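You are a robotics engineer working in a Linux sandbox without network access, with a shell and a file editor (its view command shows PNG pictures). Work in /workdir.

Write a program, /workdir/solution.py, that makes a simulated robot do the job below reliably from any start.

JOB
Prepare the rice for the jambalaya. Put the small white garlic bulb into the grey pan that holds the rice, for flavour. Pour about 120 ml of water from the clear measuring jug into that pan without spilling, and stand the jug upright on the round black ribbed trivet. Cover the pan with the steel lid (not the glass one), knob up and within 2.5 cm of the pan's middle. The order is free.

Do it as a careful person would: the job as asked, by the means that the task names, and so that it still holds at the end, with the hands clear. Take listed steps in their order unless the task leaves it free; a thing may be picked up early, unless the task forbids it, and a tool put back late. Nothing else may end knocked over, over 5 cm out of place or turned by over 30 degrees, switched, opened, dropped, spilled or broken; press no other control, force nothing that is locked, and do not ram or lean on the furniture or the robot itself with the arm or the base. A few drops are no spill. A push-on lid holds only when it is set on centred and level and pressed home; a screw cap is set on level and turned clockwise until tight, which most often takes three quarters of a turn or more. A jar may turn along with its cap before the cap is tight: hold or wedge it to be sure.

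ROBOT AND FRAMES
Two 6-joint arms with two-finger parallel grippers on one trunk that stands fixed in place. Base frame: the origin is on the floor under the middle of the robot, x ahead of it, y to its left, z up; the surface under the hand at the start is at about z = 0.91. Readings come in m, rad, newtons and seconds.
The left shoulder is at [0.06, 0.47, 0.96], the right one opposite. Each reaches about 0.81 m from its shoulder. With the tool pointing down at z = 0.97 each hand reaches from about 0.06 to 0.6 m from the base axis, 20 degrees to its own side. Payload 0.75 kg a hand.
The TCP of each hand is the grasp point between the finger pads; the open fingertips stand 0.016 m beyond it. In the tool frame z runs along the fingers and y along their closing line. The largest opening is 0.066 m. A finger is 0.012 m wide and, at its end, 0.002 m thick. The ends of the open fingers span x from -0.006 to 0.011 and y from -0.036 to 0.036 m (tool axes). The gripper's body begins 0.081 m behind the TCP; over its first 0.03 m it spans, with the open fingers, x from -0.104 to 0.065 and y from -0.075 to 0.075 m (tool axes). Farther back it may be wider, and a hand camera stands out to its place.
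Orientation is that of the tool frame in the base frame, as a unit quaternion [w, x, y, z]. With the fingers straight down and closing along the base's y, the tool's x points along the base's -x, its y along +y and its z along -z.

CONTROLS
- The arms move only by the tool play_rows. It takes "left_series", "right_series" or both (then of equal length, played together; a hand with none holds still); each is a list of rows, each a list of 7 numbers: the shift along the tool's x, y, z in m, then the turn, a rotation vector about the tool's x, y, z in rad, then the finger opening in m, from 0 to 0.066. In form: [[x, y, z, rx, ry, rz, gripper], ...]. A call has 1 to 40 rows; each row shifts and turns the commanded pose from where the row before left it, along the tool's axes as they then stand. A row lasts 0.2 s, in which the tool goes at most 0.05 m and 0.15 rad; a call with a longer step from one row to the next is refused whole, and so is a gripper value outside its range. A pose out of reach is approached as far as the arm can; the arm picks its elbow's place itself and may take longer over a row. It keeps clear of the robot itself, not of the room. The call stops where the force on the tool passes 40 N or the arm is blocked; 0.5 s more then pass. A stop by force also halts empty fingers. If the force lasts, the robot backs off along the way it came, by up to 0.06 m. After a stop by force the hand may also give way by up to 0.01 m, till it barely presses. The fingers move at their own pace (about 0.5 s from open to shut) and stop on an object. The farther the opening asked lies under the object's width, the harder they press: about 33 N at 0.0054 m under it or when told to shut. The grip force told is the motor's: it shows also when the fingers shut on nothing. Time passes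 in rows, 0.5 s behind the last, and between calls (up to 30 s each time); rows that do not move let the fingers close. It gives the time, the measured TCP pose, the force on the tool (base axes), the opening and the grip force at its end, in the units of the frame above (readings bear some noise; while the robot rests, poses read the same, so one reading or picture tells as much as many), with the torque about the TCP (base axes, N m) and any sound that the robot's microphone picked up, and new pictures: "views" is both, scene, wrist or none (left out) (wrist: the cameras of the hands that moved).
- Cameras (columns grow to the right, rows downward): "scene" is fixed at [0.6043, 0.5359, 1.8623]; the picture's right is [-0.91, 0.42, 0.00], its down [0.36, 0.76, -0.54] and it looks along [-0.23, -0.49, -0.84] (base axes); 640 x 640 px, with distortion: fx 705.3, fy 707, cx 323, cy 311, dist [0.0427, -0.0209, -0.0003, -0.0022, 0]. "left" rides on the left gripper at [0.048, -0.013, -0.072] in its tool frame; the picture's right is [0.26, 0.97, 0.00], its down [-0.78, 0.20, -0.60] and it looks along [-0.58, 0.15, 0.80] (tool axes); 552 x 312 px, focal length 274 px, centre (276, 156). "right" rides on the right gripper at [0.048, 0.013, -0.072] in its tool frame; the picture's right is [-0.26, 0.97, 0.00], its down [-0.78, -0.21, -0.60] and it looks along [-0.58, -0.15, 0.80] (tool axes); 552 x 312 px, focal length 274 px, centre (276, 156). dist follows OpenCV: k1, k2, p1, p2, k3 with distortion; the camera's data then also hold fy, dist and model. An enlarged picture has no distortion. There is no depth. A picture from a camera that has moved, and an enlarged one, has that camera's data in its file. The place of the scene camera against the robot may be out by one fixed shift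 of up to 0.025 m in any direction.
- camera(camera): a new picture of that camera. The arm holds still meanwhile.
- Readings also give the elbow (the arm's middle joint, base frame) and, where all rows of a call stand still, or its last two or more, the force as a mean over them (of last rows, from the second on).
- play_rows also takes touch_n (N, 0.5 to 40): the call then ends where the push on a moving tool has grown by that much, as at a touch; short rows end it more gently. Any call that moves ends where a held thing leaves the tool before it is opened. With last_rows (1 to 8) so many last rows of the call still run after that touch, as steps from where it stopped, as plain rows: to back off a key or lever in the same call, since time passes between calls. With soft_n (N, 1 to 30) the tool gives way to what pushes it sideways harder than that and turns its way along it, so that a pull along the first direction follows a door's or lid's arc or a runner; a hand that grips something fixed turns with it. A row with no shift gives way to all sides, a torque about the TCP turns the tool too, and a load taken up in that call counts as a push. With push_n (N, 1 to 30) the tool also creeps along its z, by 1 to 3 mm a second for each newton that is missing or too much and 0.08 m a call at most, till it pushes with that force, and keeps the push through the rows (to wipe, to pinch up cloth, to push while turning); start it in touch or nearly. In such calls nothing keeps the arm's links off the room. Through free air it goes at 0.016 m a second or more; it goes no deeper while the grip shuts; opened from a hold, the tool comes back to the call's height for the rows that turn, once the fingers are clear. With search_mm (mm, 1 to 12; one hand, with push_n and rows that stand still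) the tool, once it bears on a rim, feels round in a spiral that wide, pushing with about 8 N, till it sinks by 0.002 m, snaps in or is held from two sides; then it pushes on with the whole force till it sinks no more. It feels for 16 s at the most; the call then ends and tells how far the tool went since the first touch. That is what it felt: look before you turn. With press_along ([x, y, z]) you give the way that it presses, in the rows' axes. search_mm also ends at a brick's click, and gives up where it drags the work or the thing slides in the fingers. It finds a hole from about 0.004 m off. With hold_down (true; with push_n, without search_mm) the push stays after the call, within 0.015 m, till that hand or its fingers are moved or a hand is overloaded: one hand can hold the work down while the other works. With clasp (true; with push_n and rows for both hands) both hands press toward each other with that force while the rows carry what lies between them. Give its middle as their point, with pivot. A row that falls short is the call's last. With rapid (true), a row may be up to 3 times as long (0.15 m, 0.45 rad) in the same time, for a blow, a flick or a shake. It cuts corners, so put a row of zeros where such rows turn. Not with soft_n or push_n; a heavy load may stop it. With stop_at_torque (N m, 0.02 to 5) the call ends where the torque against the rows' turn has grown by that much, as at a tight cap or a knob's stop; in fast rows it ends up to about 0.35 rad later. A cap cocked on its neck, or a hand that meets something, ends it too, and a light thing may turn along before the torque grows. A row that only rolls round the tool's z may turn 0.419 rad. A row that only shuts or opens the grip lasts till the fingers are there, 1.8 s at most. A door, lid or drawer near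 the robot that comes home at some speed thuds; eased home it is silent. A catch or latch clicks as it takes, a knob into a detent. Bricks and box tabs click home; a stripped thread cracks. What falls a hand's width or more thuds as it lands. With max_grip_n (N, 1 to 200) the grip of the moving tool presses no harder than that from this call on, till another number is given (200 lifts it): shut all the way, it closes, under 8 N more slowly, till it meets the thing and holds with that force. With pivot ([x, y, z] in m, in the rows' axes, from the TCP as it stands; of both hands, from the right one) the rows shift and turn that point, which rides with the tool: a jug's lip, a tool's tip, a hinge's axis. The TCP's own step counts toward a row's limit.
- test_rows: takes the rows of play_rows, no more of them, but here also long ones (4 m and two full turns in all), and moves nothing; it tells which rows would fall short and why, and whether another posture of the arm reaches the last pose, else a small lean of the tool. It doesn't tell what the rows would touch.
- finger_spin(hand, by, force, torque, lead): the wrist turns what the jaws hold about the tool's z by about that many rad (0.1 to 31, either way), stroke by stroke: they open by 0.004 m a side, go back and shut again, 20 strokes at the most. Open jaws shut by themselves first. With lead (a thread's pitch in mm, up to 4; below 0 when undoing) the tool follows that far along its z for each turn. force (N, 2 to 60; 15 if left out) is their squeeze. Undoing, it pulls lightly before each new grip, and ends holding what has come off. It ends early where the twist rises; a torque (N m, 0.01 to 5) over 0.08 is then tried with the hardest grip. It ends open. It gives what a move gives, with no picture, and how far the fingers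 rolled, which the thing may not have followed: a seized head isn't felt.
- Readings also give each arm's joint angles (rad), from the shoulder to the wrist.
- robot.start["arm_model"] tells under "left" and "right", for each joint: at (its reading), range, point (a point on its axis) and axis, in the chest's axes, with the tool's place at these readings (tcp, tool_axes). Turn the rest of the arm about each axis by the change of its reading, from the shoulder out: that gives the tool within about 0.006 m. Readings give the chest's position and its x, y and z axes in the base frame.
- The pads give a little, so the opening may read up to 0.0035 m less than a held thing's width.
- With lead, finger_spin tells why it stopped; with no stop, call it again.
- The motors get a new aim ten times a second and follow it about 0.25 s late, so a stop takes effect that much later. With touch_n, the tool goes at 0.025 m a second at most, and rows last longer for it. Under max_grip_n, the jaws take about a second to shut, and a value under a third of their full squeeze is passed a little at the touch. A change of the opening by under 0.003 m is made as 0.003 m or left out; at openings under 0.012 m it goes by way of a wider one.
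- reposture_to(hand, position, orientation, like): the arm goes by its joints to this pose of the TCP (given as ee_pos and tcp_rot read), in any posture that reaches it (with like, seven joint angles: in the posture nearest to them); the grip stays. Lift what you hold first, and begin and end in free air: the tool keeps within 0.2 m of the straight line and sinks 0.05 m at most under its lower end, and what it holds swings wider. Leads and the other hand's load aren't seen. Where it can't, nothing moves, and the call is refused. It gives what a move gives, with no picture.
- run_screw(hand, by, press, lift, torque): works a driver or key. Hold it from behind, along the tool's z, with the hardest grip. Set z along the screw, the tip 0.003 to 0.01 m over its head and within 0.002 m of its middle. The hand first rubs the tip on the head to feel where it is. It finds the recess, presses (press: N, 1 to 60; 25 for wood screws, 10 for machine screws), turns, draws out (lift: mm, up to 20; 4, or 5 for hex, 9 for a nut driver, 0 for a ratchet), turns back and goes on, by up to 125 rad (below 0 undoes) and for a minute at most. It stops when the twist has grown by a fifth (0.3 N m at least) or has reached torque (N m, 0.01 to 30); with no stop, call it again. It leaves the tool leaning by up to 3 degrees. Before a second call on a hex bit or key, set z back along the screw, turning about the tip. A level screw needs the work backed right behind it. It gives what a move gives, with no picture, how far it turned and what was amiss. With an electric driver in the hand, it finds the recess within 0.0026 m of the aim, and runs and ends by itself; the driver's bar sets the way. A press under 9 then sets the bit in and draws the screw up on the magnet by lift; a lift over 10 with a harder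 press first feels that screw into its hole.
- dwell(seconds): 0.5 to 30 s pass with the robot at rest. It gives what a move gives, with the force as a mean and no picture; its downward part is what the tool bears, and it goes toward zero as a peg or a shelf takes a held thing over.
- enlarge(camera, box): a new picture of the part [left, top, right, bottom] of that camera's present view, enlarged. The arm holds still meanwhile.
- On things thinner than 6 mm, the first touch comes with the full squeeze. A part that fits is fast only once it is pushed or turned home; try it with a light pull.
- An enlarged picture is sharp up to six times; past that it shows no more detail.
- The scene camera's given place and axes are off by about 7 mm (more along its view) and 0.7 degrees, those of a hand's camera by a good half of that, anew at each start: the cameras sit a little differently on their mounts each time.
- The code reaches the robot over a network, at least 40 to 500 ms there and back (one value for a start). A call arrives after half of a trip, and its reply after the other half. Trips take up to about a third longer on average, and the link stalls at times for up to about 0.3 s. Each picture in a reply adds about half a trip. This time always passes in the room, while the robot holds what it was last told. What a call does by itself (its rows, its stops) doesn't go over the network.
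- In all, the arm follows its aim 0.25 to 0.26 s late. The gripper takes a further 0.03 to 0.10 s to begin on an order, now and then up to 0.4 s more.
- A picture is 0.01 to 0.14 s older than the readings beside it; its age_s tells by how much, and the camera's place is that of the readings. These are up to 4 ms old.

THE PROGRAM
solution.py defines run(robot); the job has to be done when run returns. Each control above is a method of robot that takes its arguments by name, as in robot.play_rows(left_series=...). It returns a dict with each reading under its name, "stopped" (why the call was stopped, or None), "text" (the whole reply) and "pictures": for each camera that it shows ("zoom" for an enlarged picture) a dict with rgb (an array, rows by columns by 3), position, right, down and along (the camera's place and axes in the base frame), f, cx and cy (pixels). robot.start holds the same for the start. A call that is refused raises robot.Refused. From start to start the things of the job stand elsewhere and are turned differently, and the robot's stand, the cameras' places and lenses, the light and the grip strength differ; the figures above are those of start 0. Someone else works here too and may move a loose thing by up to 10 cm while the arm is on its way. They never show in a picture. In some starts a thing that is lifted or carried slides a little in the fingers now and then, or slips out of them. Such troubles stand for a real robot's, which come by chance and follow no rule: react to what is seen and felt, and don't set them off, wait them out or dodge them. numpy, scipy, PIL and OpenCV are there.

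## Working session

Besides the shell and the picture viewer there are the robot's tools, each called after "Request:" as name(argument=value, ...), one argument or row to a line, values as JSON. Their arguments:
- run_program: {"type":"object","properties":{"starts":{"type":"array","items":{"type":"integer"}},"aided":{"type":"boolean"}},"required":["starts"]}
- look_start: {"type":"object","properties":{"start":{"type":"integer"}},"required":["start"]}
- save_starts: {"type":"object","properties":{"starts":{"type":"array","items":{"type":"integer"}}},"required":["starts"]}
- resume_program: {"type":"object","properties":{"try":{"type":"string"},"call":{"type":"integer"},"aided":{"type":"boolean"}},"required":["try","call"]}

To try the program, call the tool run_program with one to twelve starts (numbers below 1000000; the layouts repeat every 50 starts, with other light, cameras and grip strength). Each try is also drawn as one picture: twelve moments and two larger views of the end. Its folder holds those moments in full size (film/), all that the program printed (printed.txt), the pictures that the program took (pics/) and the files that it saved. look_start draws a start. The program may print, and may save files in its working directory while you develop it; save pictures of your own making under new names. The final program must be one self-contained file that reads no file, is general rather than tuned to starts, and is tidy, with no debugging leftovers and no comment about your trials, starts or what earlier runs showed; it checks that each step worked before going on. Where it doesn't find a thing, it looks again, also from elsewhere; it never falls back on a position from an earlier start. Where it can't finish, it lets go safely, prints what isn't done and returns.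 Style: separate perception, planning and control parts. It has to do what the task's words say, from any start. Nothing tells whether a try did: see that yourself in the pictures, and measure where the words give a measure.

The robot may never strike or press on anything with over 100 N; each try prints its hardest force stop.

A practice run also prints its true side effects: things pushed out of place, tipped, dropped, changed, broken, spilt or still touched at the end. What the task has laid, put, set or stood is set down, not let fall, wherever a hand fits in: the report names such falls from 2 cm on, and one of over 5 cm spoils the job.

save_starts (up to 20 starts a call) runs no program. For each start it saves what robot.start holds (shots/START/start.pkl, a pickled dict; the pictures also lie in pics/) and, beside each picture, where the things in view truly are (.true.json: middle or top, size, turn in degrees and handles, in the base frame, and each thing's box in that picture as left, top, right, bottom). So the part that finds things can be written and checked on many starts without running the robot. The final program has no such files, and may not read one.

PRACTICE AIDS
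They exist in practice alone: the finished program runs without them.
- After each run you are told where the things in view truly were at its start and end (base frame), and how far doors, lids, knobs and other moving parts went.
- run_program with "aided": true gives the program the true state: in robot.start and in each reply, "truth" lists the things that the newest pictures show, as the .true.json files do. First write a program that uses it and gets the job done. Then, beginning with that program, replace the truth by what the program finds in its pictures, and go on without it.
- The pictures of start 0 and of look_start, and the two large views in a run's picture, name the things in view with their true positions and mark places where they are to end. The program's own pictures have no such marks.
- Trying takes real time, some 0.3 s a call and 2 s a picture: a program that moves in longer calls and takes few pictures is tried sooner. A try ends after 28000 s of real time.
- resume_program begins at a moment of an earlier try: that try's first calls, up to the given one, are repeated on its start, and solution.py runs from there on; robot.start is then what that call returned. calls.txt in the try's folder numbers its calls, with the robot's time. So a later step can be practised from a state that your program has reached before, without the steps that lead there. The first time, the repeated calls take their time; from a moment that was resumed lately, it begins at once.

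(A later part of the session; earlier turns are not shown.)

Request:
run_program(
  starts=[0,7,15,27],
  aided=true,
)

```text
start 0: the program ran to its end; ended at 223 s after 107 calls; force stops 20, the hardest at 40 N; side effects: none; picture: runs/017_start0/film.png
truly, at the start (base frame, m): garlic bulb middle [0.419, 0.234, 0.936], turned 19.0 degrees; rice pan middle [0.514, -0.023, 0.962], turned 19.0 degrees; measuring jug middle [0.374, -0.356, 0.982], turned -111.0 degrees; trivet top [0.573, -0.296, 0.928], turned -92.0 degrees; steel lid middle [0.601, 0.253, 0.937], turned -112.0 degrees; rice pan rim top [0.514, -0.023, 1.014], turned 19.0 degrees; lid middle [0.44, -0.58, 1.004], turned 90.0 degrees; lid middle [0.41, -0.65, 1.004], turned 90.0 degrees; oregano jar middle [0.44, -0.58, 0.96], turned 90.0 degrees; paprika jar middle [0.41, -0.65, 0.96], turned 90.0 degrees; salt shaker middle [0.43, -0.72, 0.954], turned 90.0 degrees; pepper mill middle [0.38, -0.8, 1.0], turned 90.0 degrees; trivet middle [0.573, -0.296, 0.919], turned -92.0 degrees; onion middle [0.4, 0.84, 0.949], turned 90.0 degrees
truly, at the end (base frame, m): garlic bulb middle [0.512, -0.024, 0.942], turned 164.0 degrees; rice pan middle [0.508, -0.012, 0.962], turned 23.0 degrees; measuring jug middle [0.396, -0.325, 0.982], turned 17.0 degrees; trivet top [0.573, -0.296, 0.928], turned -92.0 degrees; steel lid middle [0.601, 0.253, 0.937], turned -112.0 degrees; rice pan rim top [0.508, -0.012, 1.014], turned 23.0 degrees; lid middle [0.41, -0.65, 1.004], turned 90.0 degrees; lid middle [0.44, -0.58, 1.004], turned 90.0 degrees; paprika jar middle [0.41, -0.65, 0.96], turned 90.0 degrees; oregano jar middle [0.44, -0.58, 0.96], turned 90.0 degrees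; pepper mill middle [0.38, -0.8, 1.0], turned 90.0 degrees; salt shaker middle [0.43, -0.72, 0.954], turned 90.0 degrees; hot sauce bottle middle [0.4, -0.9, 1.001], turned 90.0 degrees
truly, parts that move: heat dial turns from 0 (shut) to 180 (open) degrees: 0 at the start, 0 to 0 on the way, 0 at the end
Trying again, because the right arm did not get through: stopped in row 6 (right hand): the force on the tool passed its limit at 40 N (the readings are from after the stop); the commanded pose is now the measured one.
Trying again, because the right arm did not get through: stopped in row 6 (right hand): the force on the tool passed its limit at 40 N (the readings are from after the stop); the commanded pose is now the measured one.
Stopping, because the right arm did not get through: stopped in row 7 (right hand): the force on the tool passed its limit at 40 N (the readings are from after the stop); the commanded pose is now the measured one. Not done: pour the water and stand the jug on the trivet, cover the pan.

start 7: the program ran to its end; ended at 266 s after 130 calls; force stops 0; side effects: none; picture: runs/017_start7/film.png
truly, at the start (base frame, m): garlic bulb middle [0.492, 0.266, 0.936], turned 78.0 degrees; rice pan middle [0.418, 0.061, 0.962], turned -1.0 degrees; measuring jug middle [0.366, -0.268, 0.982], turned -82.0 degrees; trivet top [0.569, -0.189, 0.928], turned 179.0 degrees; steel lid middle [0.715, 0.285, 0.937], turned 112.0 degrees; rice pan rim top [0.418, 0.061, 1.014], turned -1.0 degrees; lid middle [0.41, -0.55, 1.004], turned 90.0 degrees; lid middle [0.44, -0.48, 1.004], turned 90.0 degrees; paprika jar middle [0.41, -0.55, 0.96], turned 90.0 degrees; oregano jar middle [0.44, -0.48, 0.96], turned 90.0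 degrees; salt shaker middle [0.43, -0.62, 0.954], turned 90.0 degrees; pepper mill middle [0.38, -0.7, 1.0], turned 90.0 degrees; hot sauce bottle middle [0.4, -0.8, 1.001], turned 90.0 degrees; glass lid middle [0.665, -0.57, 0.949], turned 115.0 degrees
truly, at the end (base frame, m): rice pan middle [0.418, 0.061, 0.962], turned -1.0 degrees; measuring jug middle [0.571, -0.199, 1.0], turned -106.0 degrees; trivet top [0.569, -0.189, 0.928], turned 179.0 degrees; steel lid middle [0.42, 0.062, 1.039], turned 76.0 degrees; rice pan rim top [0.418, 0.061, 1.014], turned -1.0 degrees; lid middle [0.41, -0.55, 1.004], turned 90.0 degrees; pepper mill middle [0.38, -0.7, 1.0], turned 90.0 degrees; lid middle [0.4, -0.8, 1.087], turned 90.0 degrees; paprika jar middle [0.41, -0.55, 0.96], turned 90.0 degrees; lid middle [0.44, -0.48, 1.004], turned 90.0 degrees; salt shaker middle [0.43, -0.62, 0.954], turned 90.0 degrees; oregano jar middle [0.44, -0.48, 0.96], turned 90.0 degrees; hot sauce bottle middle [0.4, -0.8, 1.001], turned 90.0 degrees
truly, parts that move: heat dial turns from 0 (shut) to 180 (open) degrees: 0 at the start, 0 to 0 on the way, 0 at the end; kitchen timer's dial turns from 0 (shut) to 355 (open) degrees: 0 at the start, 0 to 0 on the way, 0 at the end
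Water poured into the pan: 125 ml
Done.

start 15: the program ran to its end; ended at 308 s after 133 calls; force stops 0; side effects: none; picture: runs/017_start15/film.png
truly, at the start (base frame, m): garlic bulb middle [0.532, 0.237, 0.936], turned -34.0 degrees; rice pan middle [0.424, 0.011, 0.962], turned -164.0 degrees; measuring jug middle [0.441, -0.242, 0.982], turned 107.0 degrees; trivet top [0.64, -0.24, 0.928], turned 90.0 degrees; steel lid middle [0.738, 0.159, 0.937], turned 106.0 degrees; rice pan rim top [0.424, 0.011, 1.014], turned -164.0 degrees; lid middle [0.49, -0.53, 1.004], turned 90.0 degrees; lid middle [0.46, -0.6, 1.004], turned 90.0 degrees; oregano jar middle [0.49, -0.53, 0.96], turned 90.0 degrees; paprika jar middle [0.46, -0.6, 0.96], turned 90.0 degrees; salt shaker middle [0.48, -0.67, 0.954], turned 90.0 degrees; pepper mill middle [0.43, -0.75, 1.0], turned 90.0 degrees; hot sauce bottle middle [0.45, -0.85, 1.001], turned 90.0 degrees
truly, at the end (base frame, m): rice pan middle [0.424, 0.011, 0.962], turned -164.0 degrees; measuring jug middle [0.631, -0.234, 1.0], turned 151.0 degrees; trivet top [0.64, -0.24, 0.928], turned 90.0 degrees; steel lid middle [0.422, 0.015, 1.039], turned 91.0 degrees; rice pan rim top [0.424, 0.011, 1.014], turned -164.0 degrees; lid middle [0.46, -0.6, 1.004], turned 90.0 degrees; lid middle [0.49, -0.53, 1.004], turned 90.0 degrees; paprika jar middle [0.46, -0.6, 0.96], turned 90.0 degrees; pepper mill middle [0.43, -0.75, 1.0], turned 90.0 degrees; oregano jar middle [0.49, -0.53, 0.96], turned 90.0 degrees; salt shaker middle [0.48, -0.67, 0.954], turned 90.0 degrees; lid middle [0.45, -0.85, 1.087], turned 90.0 degrees; onion middle [0.45, 0.89, 0.949], turned 90.0 degrees
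truly, parts that move: heat dial turns from 0 (shut) to 180 (open) degrees: 0 at the start, 0 to 0 on the way, 0 at the end; kitchen timer's dial turns from 0 (shut) to 355 (open) degrees: 0 at the start, 0 to 0 on the way, 0 at the end
Water poured into the pan: 120 ml
Done.

start 27: the program ran to its end; ended at 177 s after 100 calls; force stops 30, the hardest at 40 N; side effects: water jug is still touched; water jug does not stay where it was left; garlic bulb was let fall 2 cm into its place; picture: runs/017_start27/film.png
truly, at the start (base frame, m): garlic bulb middle [0.473, 0.257, 0.936], turned 131.0 degrees; rice pan middle [0.599, 0.013, 0.962], turned -170.0 degrees; measuring jug middle [0.496, -0.243, 0.982], turned 71.0 degrees; trivet top [0.69, -0.24, 0.928], turned 90.0 degrees; steel lid middle [0.66, 0.27, 0.937], turned 76.0 degrees; rice pan rim top [0.599, 0.013, 1.014], turned -170.0 degrees; lid middle [0.51, -0.6, 1.004], turned 90.0 degrees; lid middle [0.54, -0.53, 1.004], turned 90.0 degrees; paprika jar middle [0.51, -0.6, 0.96], turned 90.0 degrees; oregano jar middle [0.54, -0.53, 0.96], turned 90.0 degrees; salt shaker middle [0.53, -0.67, 0.954], turned 90.0 degrees; pepper mill middle [0.48, -0.75, 1.0], turned 90.0 degrees
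truly, at the end (base frame, m): garlic bulb middle [0.625, -0.026, 0.942], turned -76.0 degrees; rice pan middle [0.599, 0.013, 0.962], turned -171.0 degrees; measuring jug middle [0.438, 0.123, 1.085], turned 142.0 degrees; trivet top [0.69, -0.24, 0.928], turned 90.0 degrees; steel lid middle [0.66, 0.27, 0.937], turned 76.0 degrees; rice pan rim top [0.599, 0.013, 1.014], turned -171.0 degrees
Trying again, because the right arm did not get through: stopped in row 4 (right hand): the force on the tool passed its limit at 40 N (the readings are from after the stop); the commanded pose is now the measured one.
Trying again, because the right arm did not get through: stopped in row 5 (right hand): the force on the tool passed its limit at 40 N (the readings are from after the stop); the commanded pose is now the measured one.
Stopping, because the right arm did not get through: stopped in row 4 (right hand): the force on the tool passed its limit at 40 N (the readings are from after the stop); the commanded pose is now the measured one. Not done: pour the water and stand the jug on the trivet, cover the pan.
The right arm stays where it is, because the right arm did not get through: stopped in row 5 (right hand): the force on the tool passed its limit at 40 N (the readings are from after the stop); the commanded pose is now the measured one.
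```

```bash
cd /workdir; cat /tmp/pj.txt | paste - - | column -t; for s in 7 15; do grep -n "tip\|water\|sight_held\|grip\|plan \|lower" runs/017_start$s/log.txt | cut -d: -f2- | cut -c1-170; echo; done
```

```text
[10 5s] water 375.2 keeps at 57.13
[20 27s] plan the garlic 0.18 [0.5141 0.2775 0.9356] heading -25 lean 25
[31 43s] grip garlic width 0.054 truth [0.492, 0.266, 0.936]
[33 45s] plan the pan 3.44 [0.4361 0.0728 0.942 ] heading -23 lean 0
[35 51s] plan the pan 3.40 [0.4361 0.0728 0.942 ] heading -23 lean 0
[42 63s] lower left [-3, 1, -10] truth [0.431, 0.059, 0.947]
[51 78s] water 375.2 keeps at 57.13
[53 84s] plan the jug 3.62 [ 0.392  -0.3359  1.0059] heading 13 lean 63
[62 99s] grip jug width 0.0065 truth [0.368, -0.273, 0.983]
[64 101s] sight_held jug sup 0.86/0.75/1.00 shift [0, -6, -8] turn [-1.3  2.  -2.1] tilt 8.3 true [-2, 2, 9] t8 y-1
[65 101s] plan the side of the pan 0.50 [ 0.4711 -0.2158  1.1016] heading 8 lean 69
[67 109s] sight_held jug sup 0.87/0.74/1.00 shift [3, 0, 1] turn [-0.4 -0.5 -0.1] tilt 2.5 true [6, 9, 0] t2 y-1
[69 113s] sight_held jug sup 0.90/0.77/1.00 shift [1, 0, 0] turn [-0.1 -0.1  0.7] tilt 0.5 true [7, 10, -3] t0 y-0
[69 113s] water 374.4 keeps at 57.16
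[74 136s] tip aimed 59.09 reached 58.96
[75 136s] sight_held jug sup 0.88/0.75/1.00 shift [0, 0, 0] turn [0.1 0.2 0.2] tilt 0.3 true [7, 11, -4] t0 y-0
[75 136s] water 341.2 keeps at 58.64
[80 160s] tip aimed 63.06 reached 62.48
[81 160s] sight_held jug sup 0.90/0.76/1.00 shift [1, 0, 0] turn [0.1 0.1 0.1] tilt 0.7 true [7, 11, -3] t1 y-0
[81 160s] water 270.0 keeps at 61.97
[86 184s] tip aimed 63.25 reached 63.15
[87 184s] sight_held jug sup 0.88/0.74/1.00 shift [-2, 0, 0] turn [-0.4  2.5  0.7] tilt 2.2 true [5, 10, -1] t2 y-1
[87 184s] water 247.9 keeps at 63.06
[88 184s] plan the place for the jug 0.04 [ 0.5576 -0.2724  1.0651] heading -16 lean 68
[90 191s] sight_held jug sup 0.80/0.68/1.00 shift [-4, 0, 1] turn [ 0.1  2.2 -0.4] tilt 2.2 true [5, 9, -2] t2 y-2
[96 204s] lower left [0, 0, 5] truth [0.569, -0.2, 1.001]
[102 214s] water 249.4 keeps at 62.98
[105 221s] plan the steel lid 0.97 [0.74   0.2923 0.9549] heading -16 lean 50
[116 240s] grip steel lid width 0.0328 truth [0.715, 0.286, 0.937]
[118 242s] plan the place for the steel lid 0.25 [0.4374 0.0689 1.0882] heading -52 lean 49
[120 249s] sight_held steel lid sup 0.95/0.89/0.57 shift [-3, -3, 0] turn [-0.4 -0.6 -0. ] tilt 1.1 true [19, 14, 3] t1
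[124 256s] lower left [-3, 1, -6] truth [0.42, 0.062, 1.039]

[10 6s] water 308.7 keeps at 60.12
[20 30s] plan the garlic 0.20 [0.5145 0.2149 0.9356] heading -27 lean 25
[30 46s] grip garlic width 0.0536 truth [0.534, 0.234, 0.937]
[32 49s] plan the pan 3.48 [ 0.4091 -0.0123  0.9423] heading -27 lean 6
[34 55s] plan the pan 3.46 [ 0.4091 -0.0123  0.9423] heading -27 lean 6
[41 70s] lower left [-2, 0, -6] truth [0.435, 0.004, 0.942]
[50 86s] water 309.5 keeps at 60.08
[52 93s] plan the jug 0.83 [ 0.4071 -0.1852  1.0052] heading 6 lean 57
[62 111s] grip jug width 0.0081 truth [0.44, -0.243, 0.982]
[64 114s] sight_held jug sup 0.78/0.71/1.00 shift [2, -1, -3] turn [ 1. -0.  1.] tilt 7.3 true [-22, -16, 10] t7 y-0
[65 114s] plan the side of the pan 0.42 [0.1442 0.1135 1.0995] heading 65 lean 60
[67 125s] sight_held jug sup 0.74/0.60/0.93 shift [-1, 3, 4] turn [ 0.9 -0.6  1.5] tilt 2.3 true [-19, -17, 2] t2 y1
[70 131s] sight_held jug sup 0.78/0.61/0.95 shift [-1, 1, 0] turn [ 0.  -0.2 -1.2] tilt 0.3 true [-19, -19, -1] t1 y0
[70 131s] water 309.5 keeps at 60.08
[75 156s] tip aimed 62.23 reached 62.10
[76 156s] sight_held jug sup 0.75/0.59/0.97 shift [0, 0, 0] turn [-0.3 -0.4 -0.7] tilt 0.2 true [-19, -19, 0] t1 y0
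[76 156s] water 272.3 keeps at 61.85
[81 181s] tip aimed 66.38 reached 66.17
[82 181s] sight_held jug sup 0.74/0.60/0.97 shift [0, 0, 0] turn [-0.4  0.7  1.8] tilt 0.9 true [-19, -20, 0] t1 y3
[82 181s] water 200.8 keeps at 65.51
[87 206s] tip aimed 66.79 reached 66.43
[88 206s] sight_held jug sup 0.76/0.60/0.97 shift [0, 0, 0] turn [-0.5 -0.2 -1.2] tilt 0.6 true [-19, -21, 1] t1 y-0
[88 206s] water 187.7 keeps at 66.24
[89 206s] plan the place for the jug 0.15 [ 0.5408 -0.2173  1.063 ] heading 63 lean 59
[91 218s] sight_held jug sup 0.75/0.62/0.88 shift [7, -9, 4] turn [-0.7 -1.3 -3. ] tilt 1.3 true [-13, -23, 1] t1 y-0
[93 224s] sight_held jug sup 0.78/0.68/0.82 shift [0, 1, -1] turn [0.1 0.  0.2] tilt 0.3 true [-14, -23, 0] t1 y-0
[98 235s] lower left [-2, 0, 1] truth [0.63, -0.234, 1.001]
[104 248s] water 189.2 keeps at 66.15
[107 256s] plan the steel lid 3.21 [0.7303 0.1395 0.9557] heading -5 lean 68
[118 276s] grip steel lid width 0.0348 truth [0.737, 0.157, 0.937]
[120 278s] plan the place for the steel lid 1.74 [ 0.4142 -0.0141  1.0913] heading -17 lean 68
[122 285s] sight_held steel lid sup 0.95/0.91/0.54 shift [-2, -9, 3] turn [ 1.  -1.9 -0. ] tilt 2.6 true [-15, -25, 7] t2
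[127 295s] lower left [0, 0, -10] truth [0.422, 0.015, 1.039]
bash: column: command not found
```

```bash
cd /workdir; for s in 0 27; do sed -n '/garlic shows/,$p' runs/017_start$s/log.txt | sed 's/the force on the tool passed its limit at 40 N.*/F40/' | cut -c1-170 | head -75; echo; done
```

```text
[50 94s] garlic shows True
[52 100s] confirm jug sup 0.82/0.67/1.00 shift [-2, -5, -6] turn [-0.3  0.1  0. ] tilt 0.4 true [-14, 1, -6] t0 y1
[52 100s] water 400.2 keeps at 56.04
[54 106s] register sup 0.57/0.53 tcp [7, -4, -1] turn [-6.2 -1.7  1.1]
[54 106s] plan the jug 3.29 [ 0.3386 -0.4298  1.0052] heading -14 lean 57
[55 111s] settle right left [0, 0, 0] 0.5deg q2 [-31, 13] offset [-11, -1, 2] twist [ 6.2  0.7 -1.8]
[56 111s] drift jug sup 0.86/0.66/1.00 shift [-1, -3, -4] turn [-0.4 -0.1 -0.7] tilt 0.4 true [-13, 3, -4] t0 y-0
[57 114s] settle right left [0, -1, -1] 0.5deg q2 [-31, 18] offset [-11, -1, 2] twist [ 6.2  0.7 -1.8]
[58 114s] drift jug sup 0.87/0.68/1.00 shift [-1, -3, -4] turn [-0.4 -0.1 -0.7] tilt 0.4 true [-13, 3, -4] t0 y-0
[59 117s] settle right left [0, -2, -1] 0.7deg q2 [-31, 28] offset [-11, -1, 2] twist [ 6.2  0.7 -1.8]
[61 121s] settle right left [0, 1, 1] 0.3deg q2 [-63, 20] offset [-11, -1, 2] twist [ 6.2  0.7 -1.8]
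[62 121s] drift jug sup 0.55/0.43/1.00 shift [2, -1, -4] turn [-0.3 -0.1  1. ] tilt 0.3 true [-14, -2, -4] t0 y1
[62 121s] settle right left [0, 1, 1] 0.3deg q2 [-63, 20] offset [-11, -1, 2] twist [ 6.2  0.7 -1.8]
[63 123s] grip jug width 0.0084 truth [0.378, -0.344, 0.984]
[65 125s] sight_held jug sup 0.86/0.73/0.98 shift [-12, 7, -6] turn [-1.2  3.8  7.7] tilt 8.8 true [-23, -4, 10] t9 y-0
[66 125s] confirm pan sup 0.86/0.68/1.00 shift [-6, 9, -4] turn [ 0.1  0.1 -0. ] tilt 0.2 true [-15, 7, -4] t0
[66 125s] plan the side of the pan 1.01 [ 0.6469 -0.2526  1.0986] heading 23 lean 63
[68 138s] settle right left [1, 0, -1] 2.0deg q2 [-61, -9] offset [-8, 6, -2] twist [ 6.2  0.7 -1.8]
[69 138s] sight_held jug sup 0.72/0.59/1.00 shift [-15, 13, -17] turn [-3.8  9.1 15.3] tilt 9.5 true [-23, -2, 6] t9 y14
[70 144s] settle right left [-1, 0, 0] 0.5deg q2 [-61, -13] offset [1, 39, -12] twist [ 6.2  0.7 -1.8]
[71 144s] sight_held jug sup 0.80/0.66/1.00 shift [-1, 4, 5] turn [  0.2   0.2 -13.3] tilt 0.3 true [-14, 6, -3] t0 y-0
[72 149s] play_rows ['stopped in row 4 (right hand): F40
[73 151s] play_rows ['stopped in row 6 (right hand): F40
[74 152s] play_rows ['stopped in row 4 (right hand): F40
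[75 154s] play_rows ['stopped in row 5 (right hand): F40
[76 156s] play_rows ['stopped in row 5 (right hand): F40
[77 158s] play_rows ['stopped in row 6 (right hand): F40
[77 158s] PRINT Trying again, because the right arm did not get through: stopped in row 6 (right hand): F40
[78 158s] confirm pan sup 0.81/0.68/1.00 shift [0, 0, 1] turn [-0.   0.1 -0. ] tilt 0.1 true [-14, 9, 1] t0
[78 158s] plan the side of the pan 1.67 [ 0.4708 -0.2953  1.1119] heading -15 lean 72
[79 161s] play_rows ['stopped in row 8 (right hand): F40
[80 162s] play_rows ['stopped in row 7 (right hand): F40
[81 164s] play_rows ['stopped in row 6 (right hand): F40
[82 166s] play_rows ['stopped in row 6 (right hand): F40
[83 168s] play_rows ['stopped in row 6 (right hand): F40
[84 170s] play_rows ['stopped in row 6 (right hand): F40
[84 170s] PRINT Trying again, because the right arm did not get through: stopped in row 6 (right hand): F40
[85 170s] confirm pan sup 0.82/0.69/1.00 shift [0, 0, 1] turn [-0.   0.1 -0. ] tilt 0.1 true [-14, 9, 1] t0
[85 170s] plan the side of the pan 1.48 [ 0.4708 -0.2953  1.1119] heading -15 lean 72
[86 172s] play_rows ['stopped in row 5 (right hand): F40
[87 174s] play_rows ['stopped in row 6 (right hand): F40
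[88 176s] play_rows ['stopped in row 7 (right hand): F40
[89 178s] play_rows ['stopped in row 6 (right hand): F40
[90 180s] play_rows ['stopped in row 6 (right hand): F40
[91 182s] play_rows ['stopped in row 7 (right hand): F40
[91 182s] PRINT Stopping, because the right arm did not get through: stopped in row 7 (right hand): F40
[91 182s] plan the place for the jug 0.14 [ 0.4593 -0.3102  1.0574] heading 93 lean 72
[93 189s] settle right left [0, -2, -4] 1.3deg q2 [-61, 7] offset [-16, 27, -7] twist [ 6.2  0.7 -1.8]
[94 189s] sight_held jug sup 0.75/0.61/0.93 shift [-11, -26, 1] turn [-8.   5.4  1.5] tilt 8.5 true [-22, -13, 11] t10 y-1
[96 196s] settle right left [0, -1, 1] 0.2deg q2 [-61, 6] offset [-25, 8, -17] twist [ 6.2  0.7 -1.8]
[97 196s] sight_held jug sup 0.87/0.74/0.94 shift [-1, 4, 3] turn [-0.9  1.2  1.1] tilt 1.3 true [-18, -1, -3] t1 y-0
[98 201s] settle right left [0, 0, -2] 0.5deg q2 [-61, 6] offset [-25, 15, -17] twist [ 6.2  0.7 -1.8]
[103 211s] lower left [-2, -5, 4] truth [0.395, -0.328, 0.984]
[105 214s] release width 0.0313 tool [ 0.4764 -0.316   1.0373]

[47 80s] garlic shows True
[49 86s] confirm jug sup 0.87/0.79/1.00 shift [-3, -1, -4] turn [-0.2 -0.1 -0. ] tilt 0.2 true [-3, -46, -4] t0 y-0
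[49 86s] water 327.7 keeps at 59.25
[51 92s] register sup 0.74/0.54 tcp [0, -6, 1] turn [ 0.2  1.5 -2.2]
[51 92s] plan the jug 4.95 [ 0.5296 -0.212   1.0075] heading -30 lean 76
[52 98s] settle right left [0, 1, 4] 1.1deg q2 [-30, 11] offset [-1, -46, 1] twist [-0.5  1.3  2.3]
[53 98s] drift jug sup 0.93/0.82/1.00 shift [-3, -1, -3] turn [-0.2 -0.  -0.1] tilt 0.2 true [-3, -46, -3] t0 y-0
[56 104s] settle right left [0, 0, 1] 0.4deg q2 [-40, 1] offset [-1, -46, 1] twist [-0.5  1.3  2.3]
[57 104s] drift jug sup 0.93/0.83/1.00 shift [-3, -1, -4] turn [-0.2 -0.  -0.1] tilt 0.2 true [-3, -46, -4] t0 y-0
[58 106s] settle right left [-1, 0, 2] 0.4deg q2 [-40, 0] offset [-1, -46, 1] twist [-0.5  1.3  2.3]
[59 108s] settle right left [0, 0, 0] 0.2deg q2 [-40, -1] offset [-1, -46, 1] twist [-0.5  1.3  2.3]
[60 108s] drift jug sup 0.92/0.81/0.89 shift [-3, -1, -3] turn [-0.2 -0.  -0.1] tilt 0.2 true [-3, -46, -3] t0 y-0
[60 108s] settle right left [0, 0, 0] 0.2deg q2 [-40, -1] offset [-1, -46, 1] twist [-0.5  1.3  2.3]
[61 110s] grip jug width 0.0064 truth [0.497, -0.24, 0.983]
[63 112s] sight_held jug sup 0.86/0.73/0.81 shift [-5, 3, -3] turn [-1.2  0.3 -2.2] tilt 5.1 true [-5, -39, 5] t5 y0
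[64 112s] confirm pan sup 0.95/0.86/1.00 shift [0, 0, 0] turn [-0. -0. -0.] tilt 0.0 true [1, -41, 0] t0
[64 112s] plan the side of the pan 2.96 [0.3674 0.1486 1.102 ] heading 56 lean 79
[65 122s] settle right left [-2, 1, -3] 1.7deg q2 [-51, -14] offset [-4, -45, -4] twist [-0.5  1.3  2.3]
[66 122s] sight_held jug sup 0.84/0.72/1.00 shift [2, -1, -3] turn [-1.2  1.   0.2] tilt 2.1 true [-7, -42, 0] t2 y-0
[67 126s] settle right left [-1, 0, 2] 0.8deg q2 [-51, -15] offset [-1, -46, -8] twist [-0.5  1.3  2.3]
[68 126s] sight_held jug sup 0.84/0.72/1.00 shift [1, 0, 0] turn [ 0.1 -0.1  0.2] tilt 0.6 true [-4, -41, -3] t1 y0
[68 126s] water 326.9 keeps at 59.28
[69 133s] play_rows ['stopped in row 14 (right hand): F40
[70 134s] play_rows ['stopped in row 4 (right hand): F40
[71 136s] play_rows ['stopped in row 7 (right hand): F40
[72 137s] play_rows ['stopped in row 4 (right hand): F40
[73 139s] play_rows ['stopped in row 7 (right hand): F40
[74 140s] play_rows ['stopped in row 4 (right hand): F40
[75 142s] play_rows ['stopped in row 4 (right hand): F40
[76 143s] play_rows ['stopped in row 6 (right hand): F40
[77 145s] play_rows ['stopped in row 7 (right hand): F40
[78 147s] play_rows ['stopped in row 4 (right hand): F40
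[79 148s] play_rows ['stopped in row 4 (right hand): F40
[80 149s] play_rows ['stopped in row 4 (right hand): F40
[80 149s] tip raised Setback('the right arm did not get through: stopped in row 4 (right hand): F40
[80 149s] PRINT Trying again, because the right arm did not get through: stopped in row 4 (right hand): F40
[81 149s] confirm pan sup 0.95/0.86/1.00 shift [0, 0, 0] turn [-0. -0. -0.] tilt 0.0 true [1, -41, 0] t0
[81 149s] plan the side of the pan 2.84 [0.3157 0.0389 1.102 ] heading 80 lean 80
[82 151s] play_rows ['stopped in row 5 (right hand): F40
[83 153s] play_rows ['stopped in row 6 (right hand): F40
[84 154s] play_rows ['stopped in row 5 (right hand): F40
[85 156s] play_rows ['stopped in row 5 (right hand): F40
[86 157s] play_rows ['stopped in row 4 (right hand): F40
[87 159s] play_rows ['stopped in row 5 (right hand): F40
[87 159s] PRINT Trying again, because the right arm did not get through: stopped in row 5 (right hand): F40
[88 159s] confirm pan sup 0.95/0.86/1.00 shift [0, 0, 0] turn [-0. -0. -0.] tilt 0.0 true [1, -41, 0] t0
[88 159s] plan the side of the pan 2.59 [0.3157 0.0389 1.102 ] heading 80 lean 80
[89 161s] play_rows ['stopped in row 5 (right hand): F40
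[90 162s] play_rows ['stopped in row 5 (right hand): F40
[91 164s] play_rows ['stopped in row 5 (right hand): F40
[92 165s] play_rows ['stopped in row 5 (right hand): F40
[93 167s] play_rows ['stopped in row 5 (right hand): F40
[94 168s] play_rows ['stopped in row 4 (right hand): F40
[94 168s] PRINT Stopping, because the right arm did not get through: stopped in row 4 (right hand): F40
[94 168s] plan the place for the jug 0.26 [ 0.5451 -0.2202  1.0475] heading -28 lean 80
[95 170s] play_rows ['stopped in row 5 (right hand): F40
[96 171s] play_rows ['stopped in row 4 (right hand): F40
[97 172s] play_rows ['stopped in row 3 (right hand): F40
[98 174s] play_rows ['stopped in row 4 (right hand): F40
[99 175s] play_rows ['stopped in row 5 (right hand): F40
[100 177s] play_rows ['stopped in row 5 (right hand): F40
[100 177s] PRINT The right arm stays where it is, because the right arm did not get through: stopped in row 5 (right hand): F40
```

```bash
cd /workdir && wc -l src/* && cat /tmp/pj.txt | head -70
```

```text
  105 src/p0_head.py
  206 src/p1_engine.py
  169 src/p2_shapes.py
  246 src/p3_find.py
  168 src/p4_world.py
  397 src/p5_plan.py
  209 src/p6_arm.py
  370 src/p7_job.py
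 1870 total
0: 2.5 2.2 1.6 1.3 yaw -111
1: 1.3 1.2 1.4 1.0 yaw -178
2: 1.3 1.3 1.1 2.6 yaw 177
3: 1.2 1.0 inf inf yaw 98
4: 1.6 1.5 4.0 2.8 yaw -90
5: 0.5 0.7 1.1 1.5 yaw -143
6: 1.4 1.5 1.2 inf yaw 77
7: 3.4 4.6 5.5 1.0 yaw -82
8: 2.1 2.1 1.4 1.5 yaw -77
9: 1.3 1.1 1.0 1.1 yaw 85
10: 4.9 5.3 1.5 1.2 yaw -85
11: 6.7 5.7 inf inf yaw -1
12: 1.0 1.0 0.8 1.5 yaw -129
13: 1.2 1.1 1.5 inf yaw -112
14: 1.7 1.1 1.0 1.3 yaw -115
15: 1.1 1.3 inf 1.2 yaw 107
16: 1.2 1.1 inf 1.4 yaw 99
17: 5.6 1.8 1.6 1.2 yaw -92
18: 2.6 2.2 2.2 2.1 yaw 89
19: 1.0 1.0 1.0 1.5 yaw -70
20: 2.0 2.1 inf 3.5 yaw -90
21: 3.4 4.3 1.3 2.8 yaw -76
22: 0.8 0.8 1.1 1.0 yaw -177
23: 1.4 1.2 4.3 1.5 yaw -40
24: 2.7 3.0 0.7 5.5 yaw -100
25: 0.9 0.9 1.2 inf yaw 109
26: 1.6 1.0 1.0 1.7 yaw -137
27: 3.5 3.4 3.0 inf yaw 71
28: 1.5 1.9 4.2 3.2 yaw -103
29: 1.5 3.2 2.2 3.3 yaw 163
30: 5.8 5.3 4.9 4.0 yaw 149
31: 3.6 2.2 2.0 inf yaw -82
32: 1.2 1.3 1.7 2.4 yaw -8
33: 1.1 1.1 1.7 1.7 yaw -70
34: 3.2 2.6 1.3 3.2 yaw -89
35: 0.8 1.0 0.8 0.8 yaw -38
36: 2.7 2.9 inf 3.2 yaw 47
37: 1.5 1.3 1.8 1.7 yaw 122
38: 1.3 1.2 1.3 1.7 yaw -101
39: 1.6 1.2 2.5 1.5 yaw 126
40: 1.2 1.1 3.2 4.7 yaw -87
41: 1.0 1.0 1.3 inf yaw -60
42: 1.5 1.9 inf 1.4 yaw 137
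43: 1.5 1.4 inf 4.5 yaw 99
44: 1.8 1.7 1.6 2.3 yaw -130
45: 1.4 1.3 3.4 4.6 yaw -84
46: 0.9 0.8 4.3 1.3 yaw -68
47: 1.1 1.0 0.6 0.7 yaw 175
48: 3.1 2.4 inf 3.4 yaw -3
49: 1.3 1.1 1.3 2.9 yaw -61
```

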